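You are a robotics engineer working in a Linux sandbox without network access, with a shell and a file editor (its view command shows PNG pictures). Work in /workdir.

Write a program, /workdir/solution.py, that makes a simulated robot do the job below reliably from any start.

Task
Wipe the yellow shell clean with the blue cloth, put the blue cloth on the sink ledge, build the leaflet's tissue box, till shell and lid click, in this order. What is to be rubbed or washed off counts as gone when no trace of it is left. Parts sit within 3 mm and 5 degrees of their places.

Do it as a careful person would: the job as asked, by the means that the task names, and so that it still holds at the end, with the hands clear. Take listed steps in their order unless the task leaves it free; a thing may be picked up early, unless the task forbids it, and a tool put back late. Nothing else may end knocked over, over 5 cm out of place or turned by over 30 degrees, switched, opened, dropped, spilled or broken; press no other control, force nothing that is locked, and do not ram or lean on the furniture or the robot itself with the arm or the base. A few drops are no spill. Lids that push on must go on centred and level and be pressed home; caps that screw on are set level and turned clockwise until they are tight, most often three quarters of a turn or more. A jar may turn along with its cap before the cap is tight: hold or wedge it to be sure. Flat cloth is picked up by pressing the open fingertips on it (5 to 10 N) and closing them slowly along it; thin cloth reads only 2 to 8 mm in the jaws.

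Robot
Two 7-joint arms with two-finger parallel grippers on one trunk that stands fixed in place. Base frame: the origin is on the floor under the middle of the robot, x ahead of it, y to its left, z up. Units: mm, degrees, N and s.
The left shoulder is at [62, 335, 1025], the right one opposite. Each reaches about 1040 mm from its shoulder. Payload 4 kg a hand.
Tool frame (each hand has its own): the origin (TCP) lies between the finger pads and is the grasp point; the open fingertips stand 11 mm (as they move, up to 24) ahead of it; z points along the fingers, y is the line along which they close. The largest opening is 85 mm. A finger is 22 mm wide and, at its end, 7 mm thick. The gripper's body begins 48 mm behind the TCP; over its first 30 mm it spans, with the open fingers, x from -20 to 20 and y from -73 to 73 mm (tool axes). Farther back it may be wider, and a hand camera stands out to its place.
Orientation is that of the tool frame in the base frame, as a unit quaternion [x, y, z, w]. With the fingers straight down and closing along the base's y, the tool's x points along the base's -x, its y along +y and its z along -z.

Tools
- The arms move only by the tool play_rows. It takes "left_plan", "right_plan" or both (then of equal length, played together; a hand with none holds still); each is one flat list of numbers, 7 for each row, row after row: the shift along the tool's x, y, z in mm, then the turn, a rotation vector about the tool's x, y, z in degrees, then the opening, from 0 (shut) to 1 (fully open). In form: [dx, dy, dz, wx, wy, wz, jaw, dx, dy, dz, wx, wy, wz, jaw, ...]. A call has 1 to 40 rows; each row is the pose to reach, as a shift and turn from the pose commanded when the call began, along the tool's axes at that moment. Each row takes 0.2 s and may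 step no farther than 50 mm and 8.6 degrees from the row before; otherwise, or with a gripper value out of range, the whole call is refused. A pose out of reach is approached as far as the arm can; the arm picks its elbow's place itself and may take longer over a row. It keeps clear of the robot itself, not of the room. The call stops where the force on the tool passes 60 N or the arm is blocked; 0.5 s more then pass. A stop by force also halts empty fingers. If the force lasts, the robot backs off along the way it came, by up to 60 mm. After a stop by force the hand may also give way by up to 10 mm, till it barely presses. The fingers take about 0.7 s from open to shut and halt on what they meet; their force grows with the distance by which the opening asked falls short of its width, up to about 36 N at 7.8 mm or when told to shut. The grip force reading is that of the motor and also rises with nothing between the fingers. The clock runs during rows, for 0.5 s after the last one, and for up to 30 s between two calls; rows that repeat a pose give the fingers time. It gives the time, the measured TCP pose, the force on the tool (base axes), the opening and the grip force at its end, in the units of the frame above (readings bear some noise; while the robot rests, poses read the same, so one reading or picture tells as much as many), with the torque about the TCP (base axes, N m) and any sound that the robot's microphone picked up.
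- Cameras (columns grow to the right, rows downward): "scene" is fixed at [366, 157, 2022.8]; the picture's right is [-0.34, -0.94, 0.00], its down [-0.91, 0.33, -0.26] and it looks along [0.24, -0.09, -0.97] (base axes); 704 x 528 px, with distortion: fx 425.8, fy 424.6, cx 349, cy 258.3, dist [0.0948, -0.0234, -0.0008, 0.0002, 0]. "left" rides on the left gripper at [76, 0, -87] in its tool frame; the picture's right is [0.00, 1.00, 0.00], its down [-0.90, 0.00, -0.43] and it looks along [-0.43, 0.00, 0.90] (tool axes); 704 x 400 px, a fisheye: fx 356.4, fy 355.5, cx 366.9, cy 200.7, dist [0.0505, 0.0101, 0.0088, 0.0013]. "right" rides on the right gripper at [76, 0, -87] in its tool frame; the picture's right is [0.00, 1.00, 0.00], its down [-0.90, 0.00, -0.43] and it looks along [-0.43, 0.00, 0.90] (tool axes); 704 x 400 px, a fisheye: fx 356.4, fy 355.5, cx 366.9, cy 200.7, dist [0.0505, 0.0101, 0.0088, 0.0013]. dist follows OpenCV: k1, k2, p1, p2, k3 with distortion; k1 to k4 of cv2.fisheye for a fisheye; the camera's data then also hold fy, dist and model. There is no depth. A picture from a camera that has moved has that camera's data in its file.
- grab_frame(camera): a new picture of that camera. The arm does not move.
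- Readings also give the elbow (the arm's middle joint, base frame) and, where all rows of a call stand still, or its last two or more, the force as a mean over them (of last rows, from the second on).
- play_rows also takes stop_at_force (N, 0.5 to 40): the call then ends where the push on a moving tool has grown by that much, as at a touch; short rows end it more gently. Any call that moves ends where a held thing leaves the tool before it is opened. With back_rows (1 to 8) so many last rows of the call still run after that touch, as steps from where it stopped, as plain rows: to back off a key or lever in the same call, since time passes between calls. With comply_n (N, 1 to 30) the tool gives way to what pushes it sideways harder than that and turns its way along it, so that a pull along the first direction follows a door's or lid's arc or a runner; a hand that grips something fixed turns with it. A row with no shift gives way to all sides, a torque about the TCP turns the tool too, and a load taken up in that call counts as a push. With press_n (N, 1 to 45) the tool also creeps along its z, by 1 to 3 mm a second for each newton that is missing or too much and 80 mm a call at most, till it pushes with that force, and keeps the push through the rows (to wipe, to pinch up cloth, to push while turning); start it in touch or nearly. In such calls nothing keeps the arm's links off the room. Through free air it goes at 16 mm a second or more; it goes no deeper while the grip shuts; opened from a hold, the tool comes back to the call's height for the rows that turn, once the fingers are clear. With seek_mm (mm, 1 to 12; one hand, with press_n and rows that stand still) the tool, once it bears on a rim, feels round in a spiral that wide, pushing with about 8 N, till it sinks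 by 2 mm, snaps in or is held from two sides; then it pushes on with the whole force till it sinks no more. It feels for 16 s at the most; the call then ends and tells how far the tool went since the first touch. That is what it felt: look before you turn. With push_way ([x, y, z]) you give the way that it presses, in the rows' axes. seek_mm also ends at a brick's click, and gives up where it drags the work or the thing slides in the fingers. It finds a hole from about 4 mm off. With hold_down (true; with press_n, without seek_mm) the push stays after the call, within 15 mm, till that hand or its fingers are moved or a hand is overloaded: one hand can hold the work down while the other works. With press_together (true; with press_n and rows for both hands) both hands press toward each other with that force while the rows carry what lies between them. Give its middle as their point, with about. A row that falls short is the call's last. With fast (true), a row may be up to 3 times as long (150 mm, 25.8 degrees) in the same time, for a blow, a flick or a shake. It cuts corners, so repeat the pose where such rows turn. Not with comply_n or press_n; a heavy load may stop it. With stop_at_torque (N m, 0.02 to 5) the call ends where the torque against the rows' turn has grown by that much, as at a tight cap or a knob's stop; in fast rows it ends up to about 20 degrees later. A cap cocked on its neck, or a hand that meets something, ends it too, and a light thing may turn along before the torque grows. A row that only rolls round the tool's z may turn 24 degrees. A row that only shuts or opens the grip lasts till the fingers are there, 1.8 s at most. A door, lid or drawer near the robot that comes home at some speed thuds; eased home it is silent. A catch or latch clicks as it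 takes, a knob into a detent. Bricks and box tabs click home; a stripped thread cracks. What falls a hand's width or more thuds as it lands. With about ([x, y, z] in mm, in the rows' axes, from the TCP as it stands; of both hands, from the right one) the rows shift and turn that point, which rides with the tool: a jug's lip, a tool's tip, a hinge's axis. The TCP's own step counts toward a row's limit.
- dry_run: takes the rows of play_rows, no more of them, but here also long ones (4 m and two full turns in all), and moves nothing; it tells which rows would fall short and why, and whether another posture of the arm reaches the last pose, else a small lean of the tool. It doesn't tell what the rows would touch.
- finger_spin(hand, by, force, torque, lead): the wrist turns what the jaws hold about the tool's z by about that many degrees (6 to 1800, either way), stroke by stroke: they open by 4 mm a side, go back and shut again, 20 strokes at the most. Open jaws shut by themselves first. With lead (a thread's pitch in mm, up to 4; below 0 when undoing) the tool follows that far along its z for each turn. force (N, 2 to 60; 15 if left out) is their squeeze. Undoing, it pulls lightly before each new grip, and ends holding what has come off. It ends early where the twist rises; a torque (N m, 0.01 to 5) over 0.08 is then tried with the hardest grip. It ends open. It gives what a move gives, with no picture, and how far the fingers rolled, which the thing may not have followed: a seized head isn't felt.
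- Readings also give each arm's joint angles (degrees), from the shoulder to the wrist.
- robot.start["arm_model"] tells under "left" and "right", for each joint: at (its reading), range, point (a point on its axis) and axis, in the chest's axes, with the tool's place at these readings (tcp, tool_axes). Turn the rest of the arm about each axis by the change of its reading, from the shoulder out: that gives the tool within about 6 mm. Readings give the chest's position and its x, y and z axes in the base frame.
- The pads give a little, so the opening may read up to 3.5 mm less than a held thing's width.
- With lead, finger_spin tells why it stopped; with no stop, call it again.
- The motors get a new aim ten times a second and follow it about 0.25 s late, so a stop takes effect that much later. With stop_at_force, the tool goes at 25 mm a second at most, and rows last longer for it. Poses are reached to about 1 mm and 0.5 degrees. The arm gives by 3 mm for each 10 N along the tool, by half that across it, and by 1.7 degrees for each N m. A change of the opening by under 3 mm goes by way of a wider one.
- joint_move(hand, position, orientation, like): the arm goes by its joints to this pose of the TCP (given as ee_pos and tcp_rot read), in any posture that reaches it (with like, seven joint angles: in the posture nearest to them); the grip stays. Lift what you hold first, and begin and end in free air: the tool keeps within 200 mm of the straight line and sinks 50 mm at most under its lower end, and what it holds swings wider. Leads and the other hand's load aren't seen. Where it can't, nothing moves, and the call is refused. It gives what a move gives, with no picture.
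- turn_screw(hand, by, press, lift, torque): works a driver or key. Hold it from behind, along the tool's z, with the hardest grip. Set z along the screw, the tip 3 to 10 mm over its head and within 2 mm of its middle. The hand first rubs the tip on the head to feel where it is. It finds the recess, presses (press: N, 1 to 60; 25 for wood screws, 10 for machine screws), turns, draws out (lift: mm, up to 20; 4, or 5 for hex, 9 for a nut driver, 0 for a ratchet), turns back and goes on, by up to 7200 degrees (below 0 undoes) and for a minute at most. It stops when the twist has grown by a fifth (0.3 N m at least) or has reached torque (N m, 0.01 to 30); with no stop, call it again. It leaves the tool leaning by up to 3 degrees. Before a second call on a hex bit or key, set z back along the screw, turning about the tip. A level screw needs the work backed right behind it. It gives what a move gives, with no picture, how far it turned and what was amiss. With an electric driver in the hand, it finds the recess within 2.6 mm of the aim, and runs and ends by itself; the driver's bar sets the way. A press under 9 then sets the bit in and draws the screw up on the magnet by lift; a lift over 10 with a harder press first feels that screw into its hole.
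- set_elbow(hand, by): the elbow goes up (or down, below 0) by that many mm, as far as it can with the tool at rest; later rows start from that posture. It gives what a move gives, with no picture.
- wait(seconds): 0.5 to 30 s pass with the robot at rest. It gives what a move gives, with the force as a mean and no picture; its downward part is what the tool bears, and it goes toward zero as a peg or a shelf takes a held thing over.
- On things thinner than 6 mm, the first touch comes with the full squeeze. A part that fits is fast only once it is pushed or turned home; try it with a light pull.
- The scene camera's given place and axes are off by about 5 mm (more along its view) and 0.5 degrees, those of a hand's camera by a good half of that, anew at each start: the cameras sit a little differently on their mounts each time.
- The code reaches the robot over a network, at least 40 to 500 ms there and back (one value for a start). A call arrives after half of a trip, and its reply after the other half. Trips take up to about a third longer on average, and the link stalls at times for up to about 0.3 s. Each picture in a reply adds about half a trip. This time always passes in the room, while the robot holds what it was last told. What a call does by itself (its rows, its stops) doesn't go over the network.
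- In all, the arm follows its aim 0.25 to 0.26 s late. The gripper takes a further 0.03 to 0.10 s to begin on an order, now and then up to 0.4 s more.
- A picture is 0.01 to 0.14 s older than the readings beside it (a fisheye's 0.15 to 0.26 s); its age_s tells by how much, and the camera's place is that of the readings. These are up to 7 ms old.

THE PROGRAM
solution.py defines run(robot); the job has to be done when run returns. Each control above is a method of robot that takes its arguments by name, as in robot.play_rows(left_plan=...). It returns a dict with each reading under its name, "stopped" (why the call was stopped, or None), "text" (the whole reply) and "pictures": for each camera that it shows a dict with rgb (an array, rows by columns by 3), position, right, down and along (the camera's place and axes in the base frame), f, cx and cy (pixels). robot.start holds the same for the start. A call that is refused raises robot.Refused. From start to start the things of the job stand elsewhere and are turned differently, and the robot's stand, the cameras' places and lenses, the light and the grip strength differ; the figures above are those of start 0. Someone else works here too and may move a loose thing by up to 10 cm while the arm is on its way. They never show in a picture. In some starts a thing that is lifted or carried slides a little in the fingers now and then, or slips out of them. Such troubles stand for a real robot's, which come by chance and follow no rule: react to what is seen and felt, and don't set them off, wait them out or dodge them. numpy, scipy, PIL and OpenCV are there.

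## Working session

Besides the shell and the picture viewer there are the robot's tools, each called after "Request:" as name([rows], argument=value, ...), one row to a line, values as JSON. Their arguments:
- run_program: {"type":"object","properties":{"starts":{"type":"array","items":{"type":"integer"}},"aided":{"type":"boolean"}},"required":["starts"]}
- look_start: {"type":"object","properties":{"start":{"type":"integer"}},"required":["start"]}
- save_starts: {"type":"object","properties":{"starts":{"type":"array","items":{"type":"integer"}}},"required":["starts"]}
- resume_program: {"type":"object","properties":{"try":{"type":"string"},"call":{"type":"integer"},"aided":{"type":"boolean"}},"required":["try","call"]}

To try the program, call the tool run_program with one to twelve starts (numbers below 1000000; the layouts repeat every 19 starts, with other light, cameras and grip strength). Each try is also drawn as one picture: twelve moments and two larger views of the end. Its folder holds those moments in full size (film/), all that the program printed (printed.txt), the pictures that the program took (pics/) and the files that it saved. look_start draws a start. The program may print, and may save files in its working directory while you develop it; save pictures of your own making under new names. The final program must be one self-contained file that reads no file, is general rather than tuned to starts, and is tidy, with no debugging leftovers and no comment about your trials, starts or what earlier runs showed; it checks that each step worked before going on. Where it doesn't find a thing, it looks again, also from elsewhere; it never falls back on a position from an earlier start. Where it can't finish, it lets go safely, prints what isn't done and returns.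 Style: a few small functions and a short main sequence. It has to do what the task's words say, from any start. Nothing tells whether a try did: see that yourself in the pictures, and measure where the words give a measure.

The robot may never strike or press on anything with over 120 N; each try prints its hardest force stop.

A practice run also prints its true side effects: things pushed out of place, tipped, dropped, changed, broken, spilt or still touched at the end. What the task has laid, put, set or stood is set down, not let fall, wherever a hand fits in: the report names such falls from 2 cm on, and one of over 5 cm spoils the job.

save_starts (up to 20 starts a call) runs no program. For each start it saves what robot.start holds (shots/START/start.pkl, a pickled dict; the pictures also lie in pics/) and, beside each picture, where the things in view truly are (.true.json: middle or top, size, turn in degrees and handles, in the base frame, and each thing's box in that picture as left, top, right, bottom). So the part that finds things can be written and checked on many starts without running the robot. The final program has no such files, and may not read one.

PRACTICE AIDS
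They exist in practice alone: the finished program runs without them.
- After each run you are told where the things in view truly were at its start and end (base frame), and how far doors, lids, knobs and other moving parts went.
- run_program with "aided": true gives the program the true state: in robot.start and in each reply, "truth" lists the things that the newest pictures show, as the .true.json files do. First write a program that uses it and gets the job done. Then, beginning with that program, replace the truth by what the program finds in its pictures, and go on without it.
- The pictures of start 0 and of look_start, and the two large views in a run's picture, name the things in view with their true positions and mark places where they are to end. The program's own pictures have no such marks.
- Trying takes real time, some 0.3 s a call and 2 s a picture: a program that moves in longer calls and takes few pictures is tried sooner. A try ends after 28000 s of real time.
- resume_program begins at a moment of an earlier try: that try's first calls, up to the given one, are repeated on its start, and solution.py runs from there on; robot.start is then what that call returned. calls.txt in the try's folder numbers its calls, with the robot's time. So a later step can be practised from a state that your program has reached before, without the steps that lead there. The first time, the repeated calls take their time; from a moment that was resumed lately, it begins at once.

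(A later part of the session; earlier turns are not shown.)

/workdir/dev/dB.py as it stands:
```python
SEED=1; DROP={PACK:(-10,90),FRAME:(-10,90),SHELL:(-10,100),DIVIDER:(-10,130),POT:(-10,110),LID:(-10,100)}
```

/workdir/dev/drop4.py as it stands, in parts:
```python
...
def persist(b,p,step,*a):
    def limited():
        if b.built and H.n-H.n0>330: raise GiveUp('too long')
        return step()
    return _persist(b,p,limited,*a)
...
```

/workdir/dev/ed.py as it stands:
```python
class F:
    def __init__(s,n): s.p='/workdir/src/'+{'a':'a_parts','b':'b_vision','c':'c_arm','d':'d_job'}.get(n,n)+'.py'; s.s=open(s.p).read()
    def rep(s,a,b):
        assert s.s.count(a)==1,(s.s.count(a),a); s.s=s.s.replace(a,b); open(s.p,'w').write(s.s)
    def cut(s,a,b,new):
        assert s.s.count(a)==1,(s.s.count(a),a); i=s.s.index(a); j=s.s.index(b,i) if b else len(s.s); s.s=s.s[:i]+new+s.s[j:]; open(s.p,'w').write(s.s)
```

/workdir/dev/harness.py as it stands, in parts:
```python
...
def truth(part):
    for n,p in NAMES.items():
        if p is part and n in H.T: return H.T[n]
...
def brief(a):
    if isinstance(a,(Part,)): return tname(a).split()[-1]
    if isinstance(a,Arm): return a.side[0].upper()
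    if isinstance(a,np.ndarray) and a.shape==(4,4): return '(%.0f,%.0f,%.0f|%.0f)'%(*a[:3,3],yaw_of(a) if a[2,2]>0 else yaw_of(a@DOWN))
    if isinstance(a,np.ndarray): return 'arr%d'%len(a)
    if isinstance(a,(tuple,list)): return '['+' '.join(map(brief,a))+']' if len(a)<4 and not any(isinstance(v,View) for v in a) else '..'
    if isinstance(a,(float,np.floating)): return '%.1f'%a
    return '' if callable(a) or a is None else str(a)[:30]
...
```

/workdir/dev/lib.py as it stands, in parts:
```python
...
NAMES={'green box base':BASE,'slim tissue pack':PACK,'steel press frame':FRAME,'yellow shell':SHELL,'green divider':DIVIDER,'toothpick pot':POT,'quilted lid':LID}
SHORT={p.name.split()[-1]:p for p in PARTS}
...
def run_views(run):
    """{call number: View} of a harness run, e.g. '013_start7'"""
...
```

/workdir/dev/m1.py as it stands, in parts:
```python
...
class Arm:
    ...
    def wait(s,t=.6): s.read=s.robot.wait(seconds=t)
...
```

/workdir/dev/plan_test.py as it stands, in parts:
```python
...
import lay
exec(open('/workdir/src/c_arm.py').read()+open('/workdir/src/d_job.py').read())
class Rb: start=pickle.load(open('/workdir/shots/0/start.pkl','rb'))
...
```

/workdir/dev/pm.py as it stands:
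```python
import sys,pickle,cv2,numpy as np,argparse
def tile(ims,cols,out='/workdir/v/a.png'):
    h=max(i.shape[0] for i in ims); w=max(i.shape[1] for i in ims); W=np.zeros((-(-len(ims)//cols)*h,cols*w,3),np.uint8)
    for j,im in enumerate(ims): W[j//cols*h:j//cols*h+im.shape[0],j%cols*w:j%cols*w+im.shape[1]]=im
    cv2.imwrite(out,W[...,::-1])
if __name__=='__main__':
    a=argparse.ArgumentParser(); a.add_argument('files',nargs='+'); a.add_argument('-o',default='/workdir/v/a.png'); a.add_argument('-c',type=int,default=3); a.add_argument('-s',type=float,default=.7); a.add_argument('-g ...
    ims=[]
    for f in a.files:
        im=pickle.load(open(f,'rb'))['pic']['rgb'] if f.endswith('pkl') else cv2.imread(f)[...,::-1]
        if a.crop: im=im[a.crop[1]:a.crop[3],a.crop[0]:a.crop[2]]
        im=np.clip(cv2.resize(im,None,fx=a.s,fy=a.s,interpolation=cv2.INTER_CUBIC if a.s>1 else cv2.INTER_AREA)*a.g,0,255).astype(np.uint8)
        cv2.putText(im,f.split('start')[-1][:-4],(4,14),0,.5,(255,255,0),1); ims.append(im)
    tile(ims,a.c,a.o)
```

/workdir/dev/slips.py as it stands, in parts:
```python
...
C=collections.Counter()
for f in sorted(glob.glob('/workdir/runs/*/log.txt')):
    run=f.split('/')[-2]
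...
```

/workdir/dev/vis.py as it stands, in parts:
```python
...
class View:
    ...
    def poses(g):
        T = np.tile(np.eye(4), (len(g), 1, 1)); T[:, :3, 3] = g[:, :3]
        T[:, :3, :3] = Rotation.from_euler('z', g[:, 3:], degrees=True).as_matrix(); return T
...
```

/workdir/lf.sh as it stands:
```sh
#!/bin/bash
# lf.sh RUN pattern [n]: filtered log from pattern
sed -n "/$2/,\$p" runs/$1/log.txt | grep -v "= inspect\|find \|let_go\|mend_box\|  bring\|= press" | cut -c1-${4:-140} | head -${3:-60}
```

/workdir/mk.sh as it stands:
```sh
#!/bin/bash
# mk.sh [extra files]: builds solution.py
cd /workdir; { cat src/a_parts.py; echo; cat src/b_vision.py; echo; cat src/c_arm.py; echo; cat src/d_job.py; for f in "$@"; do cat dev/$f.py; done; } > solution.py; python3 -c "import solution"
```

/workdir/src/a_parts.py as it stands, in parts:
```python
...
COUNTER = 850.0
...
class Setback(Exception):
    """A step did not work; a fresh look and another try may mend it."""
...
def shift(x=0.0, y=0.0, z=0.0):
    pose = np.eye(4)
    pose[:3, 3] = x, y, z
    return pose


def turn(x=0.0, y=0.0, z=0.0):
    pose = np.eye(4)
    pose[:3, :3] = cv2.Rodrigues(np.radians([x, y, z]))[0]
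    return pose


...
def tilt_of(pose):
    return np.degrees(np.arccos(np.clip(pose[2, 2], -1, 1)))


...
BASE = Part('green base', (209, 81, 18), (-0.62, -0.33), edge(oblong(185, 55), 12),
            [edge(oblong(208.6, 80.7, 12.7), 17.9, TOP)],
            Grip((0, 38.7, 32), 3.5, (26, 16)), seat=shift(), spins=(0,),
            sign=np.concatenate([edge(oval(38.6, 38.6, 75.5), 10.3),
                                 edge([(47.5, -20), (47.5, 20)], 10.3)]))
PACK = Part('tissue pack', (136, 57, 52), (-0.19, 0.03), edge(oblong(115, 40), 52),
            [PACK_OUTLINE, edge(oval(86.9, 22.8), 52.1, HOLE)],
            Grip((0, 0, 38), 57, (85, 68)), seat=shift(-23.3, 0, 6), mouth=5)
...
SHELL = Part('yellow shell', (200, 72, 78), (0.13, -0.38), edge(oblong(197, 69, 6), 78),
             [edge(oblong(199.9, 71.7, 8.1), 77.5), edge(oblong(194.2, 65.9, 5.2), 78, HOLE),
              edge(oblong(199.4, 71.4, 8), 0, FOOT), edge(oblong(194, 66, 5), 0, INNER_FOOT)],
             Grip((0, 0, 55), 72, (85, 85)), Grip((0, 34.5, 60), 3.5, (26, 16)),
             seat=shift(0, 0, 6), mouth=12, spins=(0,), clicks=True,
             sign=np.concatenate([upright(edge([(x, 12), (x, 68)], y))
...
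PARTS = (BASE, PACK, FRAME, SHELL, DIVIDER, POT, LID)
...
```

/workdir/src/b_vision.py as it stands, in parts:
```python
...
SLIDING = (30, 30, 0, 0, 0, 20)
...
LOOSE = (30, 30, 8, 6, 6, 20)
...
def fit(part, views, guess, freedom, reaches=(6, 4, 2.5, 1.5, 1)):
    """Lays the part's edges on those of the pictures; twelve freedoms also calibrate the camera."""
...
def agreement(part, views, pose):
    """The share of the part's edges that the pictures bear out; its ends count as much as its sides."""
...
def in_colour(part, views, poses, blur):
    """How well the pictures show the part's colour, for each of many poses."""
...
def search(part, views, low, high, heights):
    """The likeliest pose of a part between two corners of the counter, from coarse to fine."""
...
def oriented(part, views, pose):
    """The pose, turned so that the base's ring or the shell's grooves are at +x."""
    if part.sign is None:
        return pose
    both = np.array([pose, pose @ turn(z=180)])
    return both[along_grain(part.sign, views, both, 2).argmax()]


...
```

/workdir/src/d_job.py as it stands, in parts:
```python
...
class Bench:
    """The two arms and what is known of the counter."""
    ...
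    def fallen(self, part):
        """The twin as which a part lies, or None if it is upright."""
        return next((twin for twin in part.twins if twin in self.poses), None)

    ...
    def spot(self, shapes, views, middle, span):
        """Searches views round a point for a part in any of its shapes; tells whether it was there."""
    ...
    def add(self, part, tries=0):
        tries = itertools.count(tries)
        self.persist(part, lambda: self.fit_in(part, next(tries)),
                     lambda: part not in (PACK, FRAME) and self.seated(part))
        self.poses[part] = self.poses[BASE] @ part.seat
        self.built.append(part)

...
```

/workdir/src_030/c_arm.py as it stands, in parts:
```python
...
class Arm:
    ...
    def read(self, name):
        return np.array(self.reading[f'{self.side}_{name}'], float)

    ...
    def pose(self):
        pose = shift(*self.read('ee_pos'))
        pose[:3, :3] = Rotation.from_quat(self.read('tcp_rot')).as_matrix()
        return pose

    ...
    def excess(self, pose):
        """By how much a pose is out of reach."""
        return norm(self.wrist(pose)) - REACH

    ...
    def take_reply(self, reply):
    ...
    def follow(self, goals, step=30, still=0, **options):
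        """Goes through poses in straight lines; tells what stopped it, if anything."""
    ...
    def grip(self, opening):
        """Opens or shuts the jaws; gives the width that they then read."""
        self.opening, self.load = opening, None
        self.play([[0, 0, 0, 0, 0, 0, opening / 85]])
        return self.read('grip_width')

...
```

```bash
cd /workdir/dev; sed -n 1,25p plan_test.py; nproc; cat > t3.py <<'E'
from lib import *
import re,multiprocessing as mp
exec(compile(open('/workdir/src/c_arm.py').read()+open('/workdir/src/d_job.py').read(),'cd','exec'))
cv2.setNumThreads(1)
want=sys.argv[1].split(','); jobs=[]
for f in sorted(glob.glob('/workdir/runs/*/log.txt')):
    run=f.split('/')[-2]
    if not sys.argv[2]<=run[:3]<=sys.argv[3]: continue
    L=open(f).read().splitlines()
    for l,prev in zip(L[1:],L):
        m=re.search(r'#(\d+) += spot (\w+?)_* ',l); q=re.search(r'find \w+ \((-?\d+),(-?\d+)',prev)
        if m and q and m.group(2) in want: jobs.append((run,int(m.group(1)),m.group(2),np.array([float(q.group(1)),float(q.group(2))]),l))
def job(a):
    run,n,name,mid,l=a; V=run_views(run); ks=[k for k in V if k<=n][-2:]; views=[V[k] for k in ks]; part=SHORT[name]
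    b=Bench.__new__(Bench); b.poses={p:T for p,T in views[-1].poses.items() if p in PARTS}; b.built=[BASE]; b.homes={}
    log=[]; global agreement,right_face
    rf=right_face
    def spy(p,v,T):
        log.append('%d:%.2f/%.2f/t%.0f'%(0 if p in PARTS else 1+part.twins.index(p),agreement(p,v,T),in_colour(p,v,T[None],2)[0],tilt_of(T))); return rf(p,v,T)
    right_face=spy; t=time.time()
    r=b.spot([part,*(t for t in part.twins if t.lift is None)],views,mid,200); right_face=rf
    sh=b.fallen(part) or part; x=views[-1].things[[k for k in NAMES if NAMES[k] is part][0]]
    e=(b.poses[sh]@np.r_[0,0,sh.size[2]/2,1])[:3]-x['centre']
    return '%s %d %s %s shape %d truetilt %d err %s %s %.0fs'%(run,n,name,r,0 if sh is part else 1+part.twins.index(sh),x['tilt'],e.round(),' '.join(log),time.time()-t)
for s in mp.Pool(os.cpu_count()).imap(job,jobs): print(s,flush=True)
E
OMP_NUM_THREADS=1 timeout 550 python3 t3.py pack,shell 029 030 2>&1 | cut -c1-150
```

```text
from lib import *
import lay
exec(open('/workdir/src/c_arm.py').read()+open('/workdir/src/d_job.py').read())
class Rb: start=pickle.load(open('/workdir/shots/0/start.pkl','rb'))
L=pickle.load(open('layouts.pkl','rb'))
class B(Bench):
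    def bring(b,part,goal):
        start=b.poses[part]; plan=b.plan(part,start,goal)
        if plan is None:
            b.log.append('FERRY'); b.bring(part,b.free_spot(part,part.room,lambda s:NEVER*(b.detours(part,s,goal) or b.detours(part,start,s)))); plan=b.plan(part,b.poses[part],goal)
        arm,pose,hold=plan; pick=arm.leaned(pose@hold); lean=np.degrees(np.arccos(min(1,-pick[2,2])))
        b.poses[part]=pose
        if b.make_room(part,hold): b.log.append('ROOM'); return b.bring(part,goal)
        c=clearance(hand_room(part,hold),pick,b.others(part))
        if part is SHELL and hold[1,3]: b.log.append('WALL')
        b.log.append(part.name.split()[-1][:2]+arm.side[0].upper()+('%d'%lean if lean>1 else '')+('!%d%s'%(c,[q.name for q in b.crowd(part,pose,hold)]) if c<3 else '')); b.poses[part]=goal
def draw2(im,b):
    im=im//3
    for n,p in NAMES.items(): cv2.polylines(im,[lay.px(apply(b.poses[p],np.array([(a*p.size[0]/2,c*p.size[1]/2,0) for a,c in((1,1),(1,-1),(-1,-1),(-1,1))])))],True,lay.COL[n],1,cv2.LINE_AA)
    return im
if __name__=='__main__':
  ims=[]
  for i,T in L.items():
    t0=time.time(); b=B(Rb); b.poses={NAMES[n]:true_pose(x) for n,x in T.items() if n in NAMES}
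    b.low=np.array(T['blue cloth']['centre'][:2])+(-57,125); b.high=np.array([b.low[0]+420,b.poses[DIVIDER][1,3]-60]); log=b.log=[]; b.homes=dict(b.poses)
2
multiprocessing.pool.RemoteTraceback: 
"""
Traceback (most recent call last):
  File "/workdir/dev/t3.py", line 22, in job
    sh=b.fallen(part) or part; x=views[-1].things[[k for k in NAMES if NAMES[k] is part][0]]
                                 ~~~~~~~~~~~~~~~~^^^^^^^^^^^^^^^^^^^^^^^^^^^^^^^^^^^^^^^^^^^
KeyError: 'yellow shell'
"""

The above exception was the direct cause of the following exception:

Traceback (most recent call last):
  File "/workdir/dev/t3.py", line 25, in <module>
    for s in mp.Pool(os.cpu_count()).imap(job,jobs): print(s,flush=True)
             ~~~~~~~~~~~~~~~~~~~~~~~~~~~~^^^^^^^^^^
KeyError: 'yellow shell'
```

```bash
cd /workdir/dev; sed -i "s/x=views\[-1\].things\[\[k for k in NAMES if NAMES\[k\] is part\]\[0\]\]/x=views[-1].things.get([k for k in NAMES if NAMES[k] is part][0],dict(centre=[0,0,0],tilt=-1))/" t3.py; OMP_NUM_THREADS=1 timeout 570 python3 t3.py pack,shell 029 030 2>&1 | cut -c1-150
```

```text
029_start113 302 shell True shape 0 truetilt -1 err [ 624. -170.  889.] 0:0.89/0.91/t1 1:0.58/0.25/t10 8s
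029_start117 277 shell True shape 0 truetilt -1 err [ 475. -247.  889.] 0:0.86/0.91/t0 1:0.68/0.21/t5 8s
029_start120 76 shell True shape 0 truetilt -1 err [ 737. -174.  889.] 0:0.88/0.90/t0 1:0.60/0.26/t14 8s
029_start120 199 shell True shape 0 truetilt -1 err [ 661. -121.  889.] 0:0.83/0.88/t0 1:0.64/0.25/t10 8s
029_start120 285 pack True shape 0 truetilt -1 err [820. 339. 885.] 0:0.95/0.76/t1 1:0.81/0.68/t10 2:0.84/0.58/t0 5s
029_start120 386 shell True shape 0 truetilt -1 err [ 673. -125.  889.] 0:0.83/0.86/t0 1:0.62/0.28/t4 8s
029_start120 399 pack True shape 0 truetilt -1 err [600.  67. 885.] 0:0.82/0.81/t2 1:0.44/0.52/t1 2:0.43/0.50/t3 5s
029_start120 423 pack True shape 0 truetilt -1 err [600.  67. 885.] 0:0.86/0.81/t2 1:0.57/0.57/t0 2:0.47/0.54/t2 5s
029_start120 448 shell True shape 0 truetilt -1 err [ 673. -125.  889.] 0:0.87/0.90/t0 1:0.69/0.26/t1 7s
029_start120 461 pack True shape 0 truetilt -1 err [600.  67. 886.] 0:0.87/0.81/t2 1:0.50/0.56/t2 2:0.53/0.62/t2 5s
029_start122 307 shell True shape 0 truetilt -1 err [ 504. -236.  889.] 0:0.87/0.88/t0 1:0.64/0.25/t3 7s
029_start122 397 shell True shape 0 truetilt -1 err [ 505. -236.  889.] 0:0.86/0.87/t0 1:0.64/0.18/t3 7s
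029_start122 480 shell True shape 0 truetilt -1 err [ 505. -237.  889.] 0:0.87/0.88/t0 1:0.65/0.17/t12 8s
029_start122 567 shell True shape 0 truetilt -1 err [ 504. -237.  889.] 0:0.87/0.87/t0 1:0.64/0.15/t12 7s
029_start122 649 shell True shape 0 truetilt -1 err [ 503. -238.  889.] 0:0.88/0.88/t0 1:0.65/0.16/t12 8s
029_start122 738 shell True shape 0 truetilt -1 err [ 503. -237.  889.] 0:0.87/0.88/t0 1:0.64/0.25/t3 8s
029_start122 821 shell True shape 0 truetilt -1 err [ 502. -237.  889.] 0:0.86/0.88/t0 1:0.64/0.16/t13 8s
029_start122 916 shell True shape 0 truetilt -1 err [ 502. -236.  889.] 0:0.87/0.87/t0 1:0.62/0.15/t12 8s
029_start123 95 shell True shape 0 truetilt -1 err [ 479. -134.  890.] 0:0.86/0.88/t0 1:0.66/0.29/t3 8s
029_start123 117 pack True shape 0 truetilt -1 err [456. 253. 876.] 0:0.95/0.82/t1 1:0.47/0.55/t0 2:0.47/0.53/t0 5s
029_start123 130 shell True shape 0 truetilt -1 err [498. -61. 888.] 0:0.86/0.88/t0 1:0.67/0.24/t11 7s
029_start123 168 shell True shape 0 truetilt -1 err [ 460. -155.  889.] 0:0.87/0.87/t0 1:0.56/0.32/t14 8s
029_start123 328 pack True shape 0 truetilt -1 err [446.  20. 882.] 0:0.83/0.86/t1 1:0.47/0.64/t0 2:0.47/0.63/t0 5s
029_start123 458 pack True shape 0 truetilt -1 err [447.  15. 883.] 0:0.95/0.87/t1 1:0.47/0.64/t0 2:0.47/0.64/t0 5s
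030_start11 94 pack True shape 0 truetilt 20 err [-0. -0. -0.] 0:0.97/0.89/t19 1:0.48/0.57/t0 2:0.47/0.57/t0 5s
030_start11 212 shell True shape 0 truetilt 0 err [-1.  0.  1.] 0:0.83/0.87/t1 1:0.74/0.07/t17 7s
030_start11 340 shell True shape 0 truetilt 180 err [-0.  1.  1.] 0:0.76/0.86/t0 1:0.71/0.26/t7 8s
030_start11 508 shell True shape 0 truetilt 180 err [-1.  1.  0.] 0:0.90/0.79/t0 1:0.63/0.19/t10 7s
030_start11 657 shell True shape 0 truetilt 180 err [-1.  0. -0.] 0:0.91/0.84/t0 1:0.61/0.26/t6 7s
030_start114 118 pack True shape 0 truetilt 14 err [-1.  0. -0.] 0:0.94/0.86/t14 1:0.87/0.55/t6 2:0.83/0.55/t6 5s
030_start114 212 pack True shape 0 truetilt 0 err [-1.  0.  0.] 0:0.91/0.81/t1 1:0.65/0.77/t5 2:0.65/0.78/t13 5s
030_start117 101 pack True shape 0 truetilt 0 err [-0. -1. -0.] 0:0.96/0.82/t0 1:0.67/0.75/t4 2:0.74/0.76/t9 5s
030_start117 221 shell True shape 0 truetilt 0 err [-1. -1. -0.] 0:0.92/0.91/t1 1:0.68/0.19/t6 8s
030_start117 365 shell True shape 1 truetilt 180 err [4. 3. 1.] 0:0.69/0.88/t0 1:0.76/0.34/t7 8s
030_start117 522 shell True shape 0 truetilt 180 err [ 0.  0. -0.] 0:0.89/0.90/t0 1:0.67/0.22/t3 7s
030_start117 657 shell True shape 0 truetilt 180 err [ 0. -0.  0.] 0:0.90/0.90/t0 1:0.69/0.23/t3 7s
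030_start117 778 shell True shape 0 truetilt 180 err [-0.  0.  0.] 0:0.93/0.87/t0 1:0.63/0.22/t5 8s
030_start120 138 pack True shape 0 truetilt 4 err [0. 1. 0.] 0:0.96/0.76/t4 1:0.66/0.69/t3 2:0.90/0.78/t1 5s
030_start120 233 shell True shape 0 truetilt 0 err [-0. -0. -0.] 0:0.84/0.86/t0 1:0.63/0.17/t12 7s
030_start120 290 shell True shape 1 truetilt 90 err [ 1. -1. -1.] 0:0.33/0.66/t2 1:0.81/0.91/t2 7s
030_start122 89 pack True shape 0 truetilt 0 err [ 1. -0.  1.] 0:0.90/0.82/t1 1:0.76/0.64/t8 2:0.78/0.69/t9 5s
030_start122 298 shell True shape 1 truetilt 90 err [-2. -1.  1.] 0:0.38/0.48/t16 1:0.86/0.79/t3 7s
030_start123 102 pack True shape 0 truetilt 2 err [-2.  0.  1.] 0:0.81/0.86/t3 1:0.55/0.45/t6 2:0.51/0.61/t6 5s
030_start123 197 pack True shape 0 truetilt 0 err [-1. -0.  1.] 0:0.92/0.86/t0 1:0.52/0.70/t11 2:0.57/0.38/t8 5s
030_start123 275 shell True shape 0 truetilt 0 err [-0. -1.  0.] 0:0.88/0.90/t0 1:0.64/0.18/t2 7s
030_start123 453 shell True shape 1 truetilt 90 err [0. 1. 1.] 0:0.22/0.53/t7 1:0.74/0.87/t25 8s
030_start13 118 pack True shape 2 truetilt 90 err [-6. -3.  6.] 0:0.62/0.37/t18 1:0.76/0.57/t3 2:0.81/0.57/t18 5s
030_start13 136 shell True shape 0 truetilt 0 err [ 0. -1.  0.] 0:0.87/0.84/t0 1:0.73/0.21/t1 8s
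030_start13 150 pack True shape 2 truetilt 90 err [ 4.  1. -2.] 0:0.51/0.46/t14 1:0.71/0.52/t13 2:0.78/0.69/t18 5s
030_start13 168 pack True shape 1 truetilt 90 err [ 1. -0. -1.] 0:0.48/0.38/t16 1:0.78/0.49/t7 2:0.73/0.69/t18 5s
030_start13 211 shell True shape 0 truetilt 0 err [-1. -0.  0.] 0:0.88/0.84/t0 1:0.77/0.19/t2 8s
030_start13 225 pack True shape 1 truetilt 90 err [ 0.  0. -1.] 0:0.56/0.38/t14 1:0.88/0.51/t6 2:0.70/0.68/t16 5s
030_start13 243 pack True shape 1 truetilt 90 err [ 0.  0. -1.] 0:0.61/0.35/t14 1:0.92/0.55/t6 2:0.72/0.74/t16 5s
030_start13 261 shell True shape 0 truetilt 0 err [ 1. -1. -0.] 0:0.85/0.84/t0 1:0.68/0.22/t2 8s
030_start13 275 pack True shape 1 truetilt 90 err [ 2.  1. -1.] 0:0.58/0.36/t14 1:0.91/0.57/t10 2:0.72/0.73/t20 6s
030_start13 293 pack True shape 1 truetilt 90 err [ 1.  0. -0.] 0:0.60/0.38/t14 1:0.92/0.53/t7 2:0.73/0.73/t16 5s
030_start13 311 shell True shape 0 truetilt 0 err [ 0. -1. -0.] 0:0.85/0.84/t0 1:0.74/0.21/t2 8s
030_start13 325 pack True shape 1 truetilt 90 err [ 0. -0. -0.] 0:0.59/0.33/t13 1:0.91/0.54/t6 2:0.73/0.73/t15 5s
030_start16 83 pack True shape 0 truetilt 0 err [-1.  1.  1.] 0:0.91/0.86/t0 1:0.65/0.61/t4 2:0.61/0.44/t8 6s
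030_start16 265 shell True shape 0 truetilt 0 err [-0.  0.  0.] 0:0.87/0.83/t0 1:0.63/0.19/t3 8s
030_start2 130 pack True shape 0 truetilt 0 err [ 1.  0. -0.] 0:0.94/0.88/t0 1:0.54/0.47/t5 2:0.52/0.48/t4 5s
030_start2 159 shell True shape 0 truetilt 0 err [-0.  0. -0.] 0:0.90/0.89/t0 1:0.74/0.19/t5 8s
030_start2 172 pack True shape 2 truetilt 174 err [-0.  1. -0.] 0:0.25/0.10/t5 1:0.66/0.90/t5 2:0.86/0.89/t7 6s
030_start2 223 pack True shape 2 truetilt 180 err [-1. -0.  1.] 0:0.54/0.03/t4 1:0.69/0.91/t5 2:0.83/0.91/t0 5s
030_start2 262 shell True shape 0 truetilt 0 err [-0. -0.  0.] 0:0.88/0.89/t0 1:0.62/0.13/t13 8s
030_start2 275 pack True shape 2 truetilt 180 err [ 0. -0.  1.] 0:0.56/0.03/t3 1:0.71/0.91/t5 2:0.90/0.91/t0 6s
030_start2 325 pack True shape 2 truetilt 180 err [-0. -0.  2.] 0:0.61/0.03/t3 1:0.71/0.91/t4 2:0.87/0.91/t0 5s
030_start2 344 shell True shape 0 truetilt 0 err [-0.  0. -1.] 0:0.89/0.89/t0 1:0.62/0.20/t5 8s
030_start2 357 pack True shape 2 truetilt 180 err [ 1. -1.  2.] 0:0.64/0.03/t3 1:0.73/0.91/t5 2:0.90/0.91/t1 5s
030_start2 375 pack True shape 2 truetilt 180 err [-0. -1.  2.] 0:0.54/0.03/t3 1:0.70/0.91/t5 2:0.83/0.91/t0 6s
030_start2 394 shell True shape 0 truetilt 0 err [0. 0. 1.] 0:0.91/0.89/t0 1:0.64/0.21/t3 8s
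030_start2 407 pack True shape 2 truetilt 180 err [-0. -0.  2.] 0:0.56/0.03/t3 1:0.69/0.91/t5 2:0.87/0.91/t0 5s
```

```bash
cd /workdir/dev; cat > t4.py <<'E'
from lib import *
import re,multiprocessing as mp,collections
cv2.setNumThreads(1)
def job(run):
    V=run_views(run); K=list(V); out=[]
    for l in open('/workdir/runs/%s/log.txt'%run):
        m=re.search(r'#(\d+) += locate (\w+?) ',l)
        if m and m.group(2) in ('pack','shell'):
            n=int(m.group(1)); i=max(i for i,k in enumerate(K) if k<=n); p=SHORT[m.group(2)]
            vs=[V[K[i-1]],V[K[i]]]; T=vs[1].poses[p]; T=fit(p,vs,fit(p,vs,T,SLIDING,(10,6,4,2.5,1.5)),LOOSE)
            out.append((m.group(2),round(in_colour(p,vs,T[None],2)[0],2),run,n))
    return out
runs=[f.split('/')[-2] for f in sorted(glob.glob('/workdir/runs/*/views.pkl')) if f.split('/')[-2][:3] in ('021','024','029','027')]
R=sum(mp.Pool(2).map(job,runs),[])
for name in ('pack','shell'): r=sorted(x for x in R if x[0]==name); print(len(r),r[:6])
E
OMP_NUM_THREADS=1 python3 t4.py
```

```text
47 [('pack', np.float64(0.81), '021_start33', 188), ('pack', np.float64(0.82), '029_start121', 198), ('pack', np.float64(0.83), '021_start34', 218), ('pack', np.float64(0.83), '021_start34', 270), ('pack', np.float64(0.83), '021_start41', 179), ('pack', np.float64(0.83), '029_start120', 297)]
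92 [('shell', np.float64(0.78), '021_start38', 348), ('shell', np.float64(0.79), '021_start40', 70), ('shell', np.float64(0.79), '029_start113', 278), ('shell', np.float64(0.8), '021_start39', 291), ('shell', np.float64(0.8), '021_start41', 70), ('shell', np.float64(0.8), '021_start41', 296)]
```

```bash
cd /workdir/dev; cat > e33.py <<'E'
from ed import F
b=F('b')
b.cut("def right_face(part, views, pose):","def oriented(",'''def right_face(part, views, pose):
    """Whether pack or shell shows the colour that it should; their outlines are much the same all round."""
    return part.name not in (PACK.name, SHELL.name) or in_colour(part, views, pose[None], 2)[0] > 0.4


''')
d=F('d')
d.rep("""                found.append((agreement(shape, views, pose), shape, pose))
""","""                found.append((agreement(shape, views, pose), shape, pose))
                if found[-1][0] > 0.8 and tilt_of(pose) < 10:
                    break
""")
E
python3 e33.py; cat drop1.py drop2.py 2>/dev/null | head -5; ls *.py | tr '\n' ' '; grep -l FLIPPED *.py | xargs cat
```

```text
# ---- drop injector: lets each listed part fall once, when it has come within a set distance of its seat
H.rng=None; H.drop={}
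_play=Arm.play
def play(self,rows,**o):
cam.py carry_test.py col.py crops.py dA.py dB.py data.py dbg.py drop.py drop2.py drop3.py drop4.py e1.py e10.py e11.py e2.py e3.py e31.py e32.py e33.py e4.py e5.py e6.py e7.py e8.py e9.py ed.py fit0.py fit1.py fit2.py harness.py kin.py lay.py lib.py lib0.py lib1.py lidx.py m0.py m1.py mont.py nowipe.py ov.py p29.py p30.py p31.py p32.py p33.py p34.py plan_fuzz.py plan_test.py pm.py slips.py stage_test.py sv.py t1.py t2.py t3.py t30.py t31.py t32.py t4.py t5.py t6.py t7.py t8.py tab.py u1.py u10.py u12.py u13.py u2.py u3.py u4.py u5.py u6.py u7.py u8.py u9.py vis.py wall.py 
# ---- injector 2: FLIP: parts that the hand turns over and drops on the counter once; DROP as in drop2
H.rng=None; H.drop={}; H.flip=None
_play=Arm.play
def fall(self,p):
    self.reading=self.robot.play_rows(**{self.side+'_plan':[0,0,0,0,0,0,min((self.read('grip_width')+25)/85,1)]*2+[0,0,-20,0,0,0,1]})
    self.reading=self.robot.wait(seconds=1.5); self.robot.grab_frame(camera='scene'); x=truth(p); P('LANDED',x['centre'],'tilt',x['tilt'],rel(p))
    self.load=None; self.opening=85
def play(self,rows,**o):
    p=self.load; b=H.bench
    if H.rng is None:
        H.rng=np.random.default_rng(int(self.robot.start['pictures']['left']['rgb'].sum())+SEED); H.drop={q:H.rng.uniform(*r) for q,r in DROP.items()}
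    if p in H.drop and b.built and not o:
        rows=np.array(rows,float); seat=b.poses[BASE]@p.seat
        d=[norm((self.pose@nudge(r[:6])@self.held-seat)[:2,3]) for r in rows]
        if min(d)<H.drop[p]:
            k=int(np.argmax(np.array(d)<H.drop[p])); want=H.drop.pop(p)
            if k:
                f=(d[k-1]-want)/(d[k-1]-d[k]); rows[k,:3]=rows[k-1,:3]+f*(rows[k,:3]-rows[k-1,:3])
            _play(self,rows[:k+1]); P('DROP',brief(p),'at %.0f'%want,brief(self.pose)); fall(self,p)
            raise Setback('it slipped out of the fingers',shift(*self.pose[:2,3],COUNTER))
    return _play(self,rows,**o)
Arm.play=play
_insert=Bench.insert
def insert(b,arm,p):
    if p in FLIP:
        FLIP.remove(p); seat=b.poses[BASE]@p.seat; s=b.free_spot(p,p.room,lambda s:NEVER*(b.detours(p,s,seat) or abs(arm.twist(s@inv(arm.held)))>120 or arm.excess(s@DOWN)>-60))
        b.set_down(arm,s); P('FLIP',brief(p)); b.poses[p.twin]=shift(z=-p.lift+2*(p is FRAME))@s; b.bring(p,s); P('FLIPPED',truth(p)['tilt'])
        raise Setback('it slipped out of the fingers',s)
    return _insert(b,arm,p)
Bench.insert=insert
import glob,re,sys,collections
C=collections.Counter()
for f in sorted(glob.glob('/workdir/runs/*/log.txt')):
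    run=f.split('/')[-2]
    if run[:3]<sys.argv[1]: continue
    L=open(f).read().splitlines()
    for i,l in enumerate(L):
        if 'slipped' in l and '!!' in l and not any('LANDED' in x or 'FLIPPED' in x for x in L[i-2:i]):
            g=next((x for x in L[i::-1] if '= grasp' in x or 'take_cloth' in x),'')
            loc=next((x for x in L[i::-1] if '= locate' in x),'')
            if ' w 0.0' in g: continue
            part='cloth' if 'cloth' in g else loc.split('locate')[1].split()[0]
            ctx=next((x for x in L[i::-1] if re.search('fit_in|bring|present',x)),'')
            ctx=re.search('fit_in|bring|present',ctx).group(0)
            nxt=next((x for x in L[i:] if '= spot '+part.strip('_') in x or 'seated True' in x),'')
            C[part]+=1
            print(run,part,ctx,'dt %.0f'%(float(l.split()[0])-float(g.split()[0])),'|',re.sub(r'\s+',' ',nxt.split('=')[-1])[:75], 'GIVEUP' if any('GiveUp' in x for x in L[i:]) else '')
print(C)
```

```bash
cd /workdir/dev; cat > roll.py <<'E'

# ---- injector 5: the pack is let fall once while rolled over; the build ends after the shell
_insert2=Bench.insert; H.rolled=False
def insert(b,arm,p):
    if p is PACK and not H.rolled:
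        H.rolled=True; s=b.poses[p]; top=shift(z=COUNTER+165-arm.pose[2,3])@arm.pose
        goal=min((top@turn(x=a) for a in (-62,62)),key=lambda T:arm.excess(T)-50*arm.sign*(-T[1,2]))
        arm.follow([top,goal]); arm.grip(85); arm.take_reply(arm.robot.wait(seconds=1.5)); arm.follow([shift(z=30)@top]); arm.robot.grab_frame(camera='scene'); x=truth(p); P('LANDED',brief(p),x['centre'],'tilt',x['tilt'],rel(p))
        raise Setback('it slipped out of the fingers',s)
    return _insert2(b,arm,p)
Bench.insert=insert
PARTS_=PARTS
def build(b):
    b.persist(BASE,b.place_base); b.built.append(BASE)
    for p in PARTS[1:4]:
        H.n0=H.n
        try: b.add(p); P('RESULT',brief(p),'ok',H.n-H.n0,rel(p))
        except GiveUp as e: P('RESULT',brief(p),'FAILED',e,H.n-H.n0,rel(p)); raise
Bench.build=build
E
sed -i 's/H.n-H.n0>330/H.n-H.n0>400/' drop4.py; echo "SEED=2; DROP={SHELL:(45,90)}" > dB.py; cd ..; ./mk.sh harness nowipe drop4 dB roll
```

```text
(no output)
```

Request:
run_program(starts=[114,117,120,13], aided=true)

```text
start 114: the program ran to its end; ended at 1151 s after 622 calls; force stops 0; side effects: none; picture: runs/031_start114/film.png
truly, at the start (base frame, mm): blue cloth middle [544.0, -503.0, 856.0], its own corners [[495.0, -390.0, 851.0], [497.0, -408.0, 860.0], [511.0, -393.0, 857.0], [509.0, -398.0, 855.0]], 27% lying open; yellow shell middle [713.0, -266.0, 889.0], turned -162.0 degrees; sink ledge top [537.0, -535.0, 850.0], turned -90.0 degrees; green box base middle [759.0, -96.0, 859.0], turned 157.0 degrees; slim tissue pack middle [676.0, 114.0, 876.0], turned -15.0 degrees; steel press frame middle [550.0, 381.0, 880.0], turned -89.0 degrees; green divider middle [607.0, 255.0, 894.0], turned -89.0 degrees; toothpick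 pot middle [555.0, -155.0, 897.0], turned -89.0 degrees; quilted lid middle [648.0, 383.0, 879.0], turned -89.0 degrees
truly, at the end (base frame, mm): blue cloth middle [544.0, -503.0, 856.0], its own corners [[495.0, -390.0, 851.0], [497.0, -408.0, 860.0], [511.0, -393.0, 857.0], [509.0, -398.0, 855.0]], 27% lying open; yellow shell middle [883.0, -97.0, 886.0], turned 88.0 degrees; sink ledge top [537.0, -535.0, 850.0], turned -90.0 degrees; green box base middle [580.0, -13.0, 859.0], turned 75.0 degrees; slim tissue pack middle [573.0, -35.0, 882.0], turned -105.0 degrees; steel press frame middle [574.0, -33.0, 916.0], turned -105.0 degrees; green divider middle [607.0, 255.0, 894.0], turned -89.0 degrees; toothpick pot middle [555.0, -155.0, 897.0], turned -89.0 degrees; quilted lid middle [648.0, 383.0, 879.0], turned -89.0 degrees; pine parts board middle [650.0, 348.0, 861.0], turned -89.0 degrees
truly, parts that move: towel dispenser cover turns from 0 (shut) to 80 (open) degrees: 0 at the start, 0 to 0 on the way, 0 at the end
tissue pack: it slipped out of the fingers; trying again
yellow shell: it slipped out of the fingers; trying again
yellow shell: it is not where it was; trying again
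yellow shell: it would not go in; trying again
steel frame: it slipped out of the fingers; trying again
yellow shell: it does not click; trying again
yellow shell: it slipped out of the fingers; trying again
Stopped: too long. Not done: building the box.

start 117: the program ran to its end; ended at 1483 s after 780 calls; force stops 0; side effects: none; picture: runs/031_start117/film.png
truly, at the start (base frame, mm): blue cloth middle [394.0, -453.0, 856.0], its own corners [[345.0, -340.0, 851.0], [347.0, -358.0, 860.0], [361.0, -343.0, 857.0], [359.0, -348.0, 855.0]], 27% lying open; yellow shell middle [405.0, -165.0, 889.0], turned -72.0 degrees; sink ledge top [387.0, -485.0, 850.0], turned -90.0 degrees; green box base middle [609.0, -106.0, 859.0], turned -6.0 degrees; slim tissue pack middle [614.0, 298.0, 884.0], turned 6.0 degrees; steel press frame middle [410.0, 440.0, 880.0], turned -90.0 degrees; green divider middle [465.0, 313.0, 894.0], turned -90.0 degrees; toothpick pot middle [618.0, -10.0, 897.0], turned -28.0 degrees; quilted lid middle [508.0, 440.0, 879.0], turned -90.0 degrees; pine parts board middle [510.0, 405.0, 861.0], turned -90.0 degrees
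truly, at the end (base frame, mm): blue cloth middle [394.0, -453.0, 856.0], its own corners [[345.0, -340.0, 851.0], [347.0, -358.0, 860.0], [361.0, -343.0, 857.0], [359.0, -348.0, 855.0]], 27% lying open; yellow shell middle [465.0, -168.0, 889.0], turned 26.0 degrees; sink ledge top [387.0, -485.0, 850.0], turned -90.0 degrees; green box base middle [475.0, 51.0, 859.0], turned 105.0 degrees; slim tissue pack middle [481.0, 28.0, 882.0], turned -75.0 degrees; steel press frame middle [481.0, 28.0, 916.0], turned 105.0 degrees; green divider middle [465.0, 313.0, 894.0], turned -90.0 degrees; toothpick pot middle [384.0, -83.0, 897.0], turned -13.0 degrees; quilted lid middle [508.0, 440.0, 879.0], turned -90.0 degrees; pine parts board middle [510.0, 405.0, 861.0], turned -90.0 degrees; sponge middle [705.0, 445.0, 866.0]; sink plug middle [660.0, 580.0, 873.0], turned -90.0 degrees
truly, parts that move: soap pump slides from 0 (shut) to 14 (open) mm: -0 at the start, -0 to -0 on the way, -0 at the end
green base: it slipped out of the fingers; trying again
tissue pack: it slipped out of the fingers; trying again
tissue pack: the fingers met something; trying again
yellow shell: it slipped out of the fingers; trying again
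yellow shell: it is not where it was; trying again
yellow shell: it is not where it was; trying again
steel frame: it is not where it was; trying again
steel frame: it slipped out of the fingers; trying again
yellow shell: it is not where it was; trying again
yellow shell: it is not where it was; trying again
yellow shell: it is not where it was; trying again
Stopped: too long. Not done: building the box.

start 120: the program ran to its end; ended at 947 s after 448 calls; force stops 0; side effects: none; picture: runs/031_start120/film.png
truly, at the start (base frame, mm): blue cloth middle [594.0, -553.0, 856.0], its own corners [[545.0, -440.0, 851.0], [547.0, -458.0, 860.0], [561.0, -443.0, 857.0], [559.0, -448.0, 855.0]], 27% lying open; yellow shell middle [671.0, -224.0, 889.0], turned -164.0 degrees; sink ledge top [587.0, -585.0, 850.0], turned -90.0 degrees; green box base middle [733.0, 55.0, 859.0], turned 162.0 degrees; slim tissue pack middle [810.0, 340.0, 884.0], turned -90.0 degrees; steel press frame middle [610.0, 340.0, 880.0], turned -90.0 degrees; green divider middle [665.0, 213.0, 894.0], turned -90.0 degrees; toothpick pot middle [665.0, -357.0, 897.0], turned -80.0 degrees; quilted lid middle [708.0, 340.0, 879.0], turned -90.0 degrees
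truly, at the end (base frame, mm): blue cloth middle [594.0, -553.0, 856.0], its own corners [[545.0, -440.0, 851.0], [547.0, -458.0, 860.0], [561.0, -443.0, 857.0], [559.0, -448.0, 855.0]], 27% lying open; yellow shell middle [750.0, -96.0, 886.0], turned -149.0 degrees; sink ledge top [587.0, -585.0, 850.0], turned -90.0 degrees; green box base middle [597.0, 40.0, 859.0], turned -90.0 degrees; slim tissue pack middle [597.0, 63.0, 882.0], turned -91.0 degrees; steel press frame middle [612.0, -84.0, 860.0], turned 37.0 degrees; green divider middle [665.0, 213.0, 894.0], turned -90.0 degrees; toothpick pot middle [665.0, -357.0, 897.0], turned -80.0 degrees; quilted lid middle [708.0, 340.0, 879.0], turned -90.0 degrees; pine parts board middle [710.0, 305.0, 861.0], turned -90.0 degrees
truly, parts that move: towel dispenser cover turns from 0 (shut) to 80 (open) degrees: 0 at the start, 0 to 0 on the way, 0 at the end; soap pump slides from 0 (shut) to 14 (open) mm: -0 at the start, -0 to -0 on the way, -0 at the end
tissue pack: it slipped out of the fingers; trying again
yellow shell: it is not where it was; trying again
yellow shell: it slipped out of the fingers; trying again
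yellow shell: it is not where it was; trying again
steel frame: it slipped out of the fingers; trying again
steel frame: the grasp missed; trying again
Stopped: there is no place for the steel frame. Not done: building the box.

start 13: the program ran to its end; ended at 1214 s after 637 calls; force stops 0; side effects: slim shell on the floor; picture: runs/031_start13/film.png
truly, at the start (base frame, mm): blue cloth middle [544.0, -403.0, 856.0], its own corners [[495.0, -290.0, 851.0], [497.0, -308.0, 860.0], [511.0, -293.0, 857.0], [509.0, -298.0, 855.0]], 27% lying open; yellow shell middle [539.0, 66.0, 889.0], turned 88.0 degrees; sink ledge top [537.0, -435.0, 850.0], turned -90.0 degrees; green box base middle [705.0, 62.0, 859.0], turned 43.0 degrees; slim tissue pack middle [804.0, 308.0, 881.0], turned 118.0 degrees; steel press frame middle [542.0, 465.0, 880.0], turned -90.0 degrees; green divider middle [596.0, 338.0, 894.0], turned -90.0 degrees; toothpick pot middle [709.0, -119.0, 897.0], turned -28.0 degrees; quilted lid middle [640.0, 465.0, 879.0], turned -90.0 degrees; pine parts board middle [641.0, 430.0, 861.0], turned -90.0 degrees
truly, at the end (base frame, mm): blue cloth middle [544.0, -403.0, 856.0], its own corners [[495.0, -290.0, 851.0], [497.0, -308.0, 860.0], [511.0, -293.0, 857.0], [509.0, -298.0, 855.0]], 27% lying open; yellow shell middle [-110.0, 366.0, 39.0], turned -113.0 degrees; sink ledge top [537.0, -435.0, 850.0], turned -90.0 degrees; green box base middle [682.0, 130.0, 859.0], turned 90.0 degrees; slim tissue pack middle [681.0, 106.0, 882.0], turned 90.0 degrees; steel press frame middle [681.0, 107.0, 916.0], turned 90.0 degrees; green divider middle [596.0, 338.0, 894.0], turned -90.0 degrees; toothpick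 pot middle [709.0, -119.0, 897.0], turned -28.0 degrees; quilted lid middle [640.0, 465.0, 879.0], turned -90.0 degrees; pine parts board middle [641.0, 430.0, 861.0], turned -90.0 degrees
truly, parts that move: towel dispenser cover turns from 0 (shut) to 80 (open) degrees: 0 at the start, 0 to 0 on the way, 0 at the end; soap pump slides from 0 (shut) to 14 (open) mm: -0 at the start, -0 to -0 on the way, -0 at the end
tissue pack: it slipped out of the fingers; trying again
tissue pack: it is not where it was; trying again
yellow shell: it slipped out of the fingers; trying again
yellow shell: it is not where it was; trying again
yellow shell: it is not where it was; trying again
yellow shell: it is not where it was; trying again
yellow shell: it is not where it was; trying again
yellow shell: it is not where it was; trying again
yellow shell: it is not where it was; trying again
yellow shell: it is not where it was; trying again
Stopped: the yellow shell could not be handled. Not done: building the box.
```

```bash
cd /workdir; ./lf.sh 031_start114 "LANDED pack" 135 125 | grep -v "= feel\|= seated True"
```

```text
(no output)
```

```bash
cd /workdir; grep -h "LANDED\|RESULT" runs/031*/log.txt | cut -c1-130; ./lf.sh 031_start114 "LANDED" 150 125 | grep -v "= feel\|= seated True\|check_hold"
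```

```text
 323.4 #157  RESULT pack ok 79 true off seat [0.5 0.1 0. ] yaw 0 tilt 0
 408.3 #209  RESULT frame ok 52 true off seat [ 0.8 -0.9  0. ] yaw 0 tilt 0
 467.3 #240   LANDED shell [804.0, -40.0, 889.0] tilt 180 true off seat [  32.7 -226.3   -6. ] yaw 11 tilt 180
1143.4 #621  RESULT shell FAILED too long 412 true off seat [  -2.7 -314.4   -9. ] yaw 13 tilt 90
 281.3 #142   LANDED pack [645.0, 223.0, 878.0] tilt 90 true off seat [ 145.2 -209.7   -4. ] yaw 82 tilt 90
 598.4 #313  RESULT pack ok 205 true off seat [ 0.2 -1.1  0. ] yaw 0 tilt 0
 663.2 #356  RESULT frame ok 43 true off seat [-0.2  1.1  0. ] yaw 0 tilt 0
 709.6 #381   LANDED shell [448.0, -46.0, 930.0] tilt 27 true off seat [-87.   50.2  35. ] yaw -59 tilt 27
1472.6 #779  RESULT shell FAILED too long 423 true off seat [-208.9   66.3   -6. ] yaw -79 tilt 0
 228.0 #104   LANDED pack [829.0, 338.0, 884.0] tilt 0 true off seat [-274.7  231.     2. ] yaw 1 tilt 0
 313.7 #156  RESULT pack ok 80 true off seat [ 0.3 -1.   0. ] yaw 0 tilt 0
 392.6 #205  RESULT frame ok 49 true off seat [0.3 0.  0. ] yaw 0 tilt 0
 494.8 #257   LANDED shell [724.0, -48.0, 886.0] tilt 90 true off seat [ 88. 126.  -9.] yaw -22 tilt 90
 931.7 #447  RESULT shell FAILED there is no place for the steel frame 242 true off seat [136. 153.  -9.] yaw -59 tilt 90
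 216.7 #108   LANDED pack [798.0, 319.0, 882.0] tilt 7 true off seat [ 212.3 -116.     0. ] yaw 17 tilt 7
 341.7 #183  RESULT pack ok 109 true off seat [-0.7 -1.   0. ] yaw 0 tilt 0
 407.4 #230  RESULT frame ok 47 true off seat [0.3 0.  0. ] yaw 1 tilt 0
 438.7 #252   LANDED shell [-110.0, 366.0, 39.0] tilt 0 true off seat [ 236.  792. -856.] yaw -23 tilt 0
1191.7 #636  RESULT shell FAILED the yellow shell could not be handled 406 true off seat [ 236.  792. -856.] yaw -23 tilt 0
 467.3 #240   LANDED shell [804.0, -40.0, 889.0] tilt 180 true off seat [  32.7 -226.3   -6. ] yaw 11 tilt 180
 467.3 #240   !! Setback insert it slipped out of the fingers w [85.2, 84.9]
 467.3 #240   = seated False ag 0.71 true off seat [  32.7 -226.3   -6. ] yaw 11 tilt 180
 477.0 #246    = spot shell_ 1 derr [-5.   2.3 11.6] (780,-40,870|-12) tilt 31.4/180 ag [0.81]
 477.0 #246  fit_in shell 1
 493.7 #252   stage shell (577,-12,856|75) 
 493.7 #252     hand_over shell (698,-134,850|75)
 514.3 #259      !! Setback locate it is not where it was w [85.2, 84.9]
 514.3 #259   = seated False ag 0.2 true off seat [  32.7 -226.3   -6. ] yaw 11 tilt 180
 529.2 #266    = spot pot 1 err [ 1.7 -0.7  1.6] yaw 0.0 tilt 0.0/0 ag [0.8]
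 540.3 #272    = spot shell 1 err [0.3 0.2 0.2] yaw -0.3 tilt 0.0/180 ag [0.89]
 540.3 #272  fit_in shell 2
 574.0 #290    = locate shell err [ 0.4 -0.1  0.7] yaw -0.3 tilt 0.0/180 ag [0.87, 0.81]
 590.5 #300    = grasp R w 82.1 lean 19
 674.3 #356   !! Setback insert it would not go in w [85.2, 79.0]
 689.8 #364   = seated False ag 0.8 true off seat [  33.7 -230.1   -6. ] yaw 9 tilt 180
 698.7 #370    = spot shell 1 err [0.2 0.1 0.1] yaw 0.1 tilt 0.0/180 ag [0.86]
 698.7 #370  fit_in shell 3
 712.8 #376      = spot frame 1 err [-0.4 -0.5  2.3] yaw 0.1 tilt 0.0/0 ag [0.95]
 712.8 #376    fit_in frame 1
 712.8 #376      stage frame (572,-35,908|75)
 725.8 #382         = locate frame err [ 0.2 -0.2  0.6] yaw 0.0 tilt 0.0/0 ag [0.6, 0.88]
 746.0 #395         = grasp R w 2.6 lean 0
 751.1 #397           ~SLID frame [ 1.6 -0.3 83.4] tilt 3 tcp (730,-237,966|60) w 0.1
 751.1 #397           ~ heard: thud
 751.1 #397        !! Setback bring it slipped out of the fingers w [85.2, 0.1]
 763.8 #406      = spot frame 1 err [0.3 0.1 3.2] yaw 0.5 tilt 4.5/0 ag [0.85]
 763.8 #406    fit_in frame 2
 774.0 #412     stage frame (571,-36,908|75) 
 788.6 #418        = locate frame err [-0.7  0.3  0.6] yaw 0.1 tilt 0.0/0 ag [0.76, 0.75]
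 799.9 #425        = grasp R w 3.0 lean 0
 834.2 #446      = locate frame err [-0.8  0.1  1.9] yaw 0.0 tilt 0.0/0 ag [0.9, 0.72]
 859.0 #462      = grasp R w 56.3 lean 0
 874.1 #470      = insert true off seat [ 1.7 -0.6  0. ] yaw 0 tilt 0
 919.0 #500    = locate shell err [-0.1  0.6  0.6] yaw 0.1 tilt 0.0/180 ag [0.9, 0.81]
 931.0 #507    = grasp R w 81.6 lean 19
 941.4 #512      ~SLID shell [-0.3  0.7  3.5] tilt 172 tcp (575,-14,976|75) w 78.7
 980.7 #538   !! Setback insert it does not click w [85.2, 78.6]
 994.6 #546   = seated False ag 0.81 true off seat [  33.7 -230.1   -6. ] yaw 8 tilt 180
1003.9 #552    = spot pot 1 err [0.8 0.6 0.8] yaw 0.0 tilt 0.0/0 ag [0.83]
1014.6 #558    = spot shell 1 err [ 0.1  0.1 -0.1] yaw 0.2 tilt 0.0/180 ag [0.87]
1014.6 #558  fit_in shell 4
1047.8 #576    = locate shell err [0.  0.  0.6] yaw 0.2 tilt 0.0/180 ag [0.87, 0.83]
1047.8 #576   stage shell (580,-13,856|75) 
1047.8 #576     hand_over shell (713,-134,850|75)
1070.5 #583       = locate shell__ derr [-0.1 -0.   0.4] (811,-40,850|83) tilt 0.0/180 ag [0.93, 0.86]
1093.5 #597       = grasp L w 84.3 lean 23
1095.2 #598         ~MOVED shell [812.0, -41.0, 889.0] -> [813.0, -40.0, 914.0] yaw 83.0 83.0 tilt 176 tcp [816.   9. 933.]
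1098.3 #599         ~MOVED shell [813.0, -40.0, 914.0] -> [883.0, -97.0, 886.0] yaw 83.0 88.0 tilt 90 tcp [ 806.   13. 1087.]
1098.3 #599         ~ heard: thud
1098.3 #599         ~stop stopped in row 12 (left hand): the held thing left the tool; the commanded pose is now the measured
1098.3 #599      !! Setback hand_over it slipped out of the fingers w [0.0, 85.4]
1102.5 #602   = seated False ag 0.86 true off seat [  -2.7 -314.4   -9. ] yaw 13 tilt 90
1110.9 #608    = spot shell_ 1 derr [-0.1 -0.8 -1.9] (883,-98,848|-3) tilt 0.0/90 ag [0.9]
1110.9 #608  fit_in shell 5
1128.5 #614     = seated False ag 0.91 true off seat [2.4 0.6 0. ] yaw 0 tilt 0
1143.4 #621      = spot frame 1 err [ 0.2 -0.   3.7] yaw -0.3 tilt 0.0/0 ag [0.93]
1143.4 #621  RESULT shell FAILED too long 412 true off seat [  -2.7 -314.4   -9. ] yaw 13 tilt 90
1150.7 #622  END pack true off seat [0.2 1.1 0. ] yaw 0 tilt 0
1150.7 #622  END frame true off seat [2.4 0.6 0. ] yaw 0 tilt 0
1150.7 #622  END shell true off seat [  -2.7 -314.4   -9. ] yaw 13 tilt 90
1150.7 #622  END divider true off seat [  43.3 -214.1    3. ] yaw 16 tilt 0
1150.7 #622  END pot true off seat [-219.1  -12.6   -6. ] yaw 16 tilt 0
1150.7 #622  END lid true off seat [425.1  36.8 -56. ] yaw 16 tilt 0
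1150.7 #622  wall 1481.725537776947 cpu 119.738675523
```

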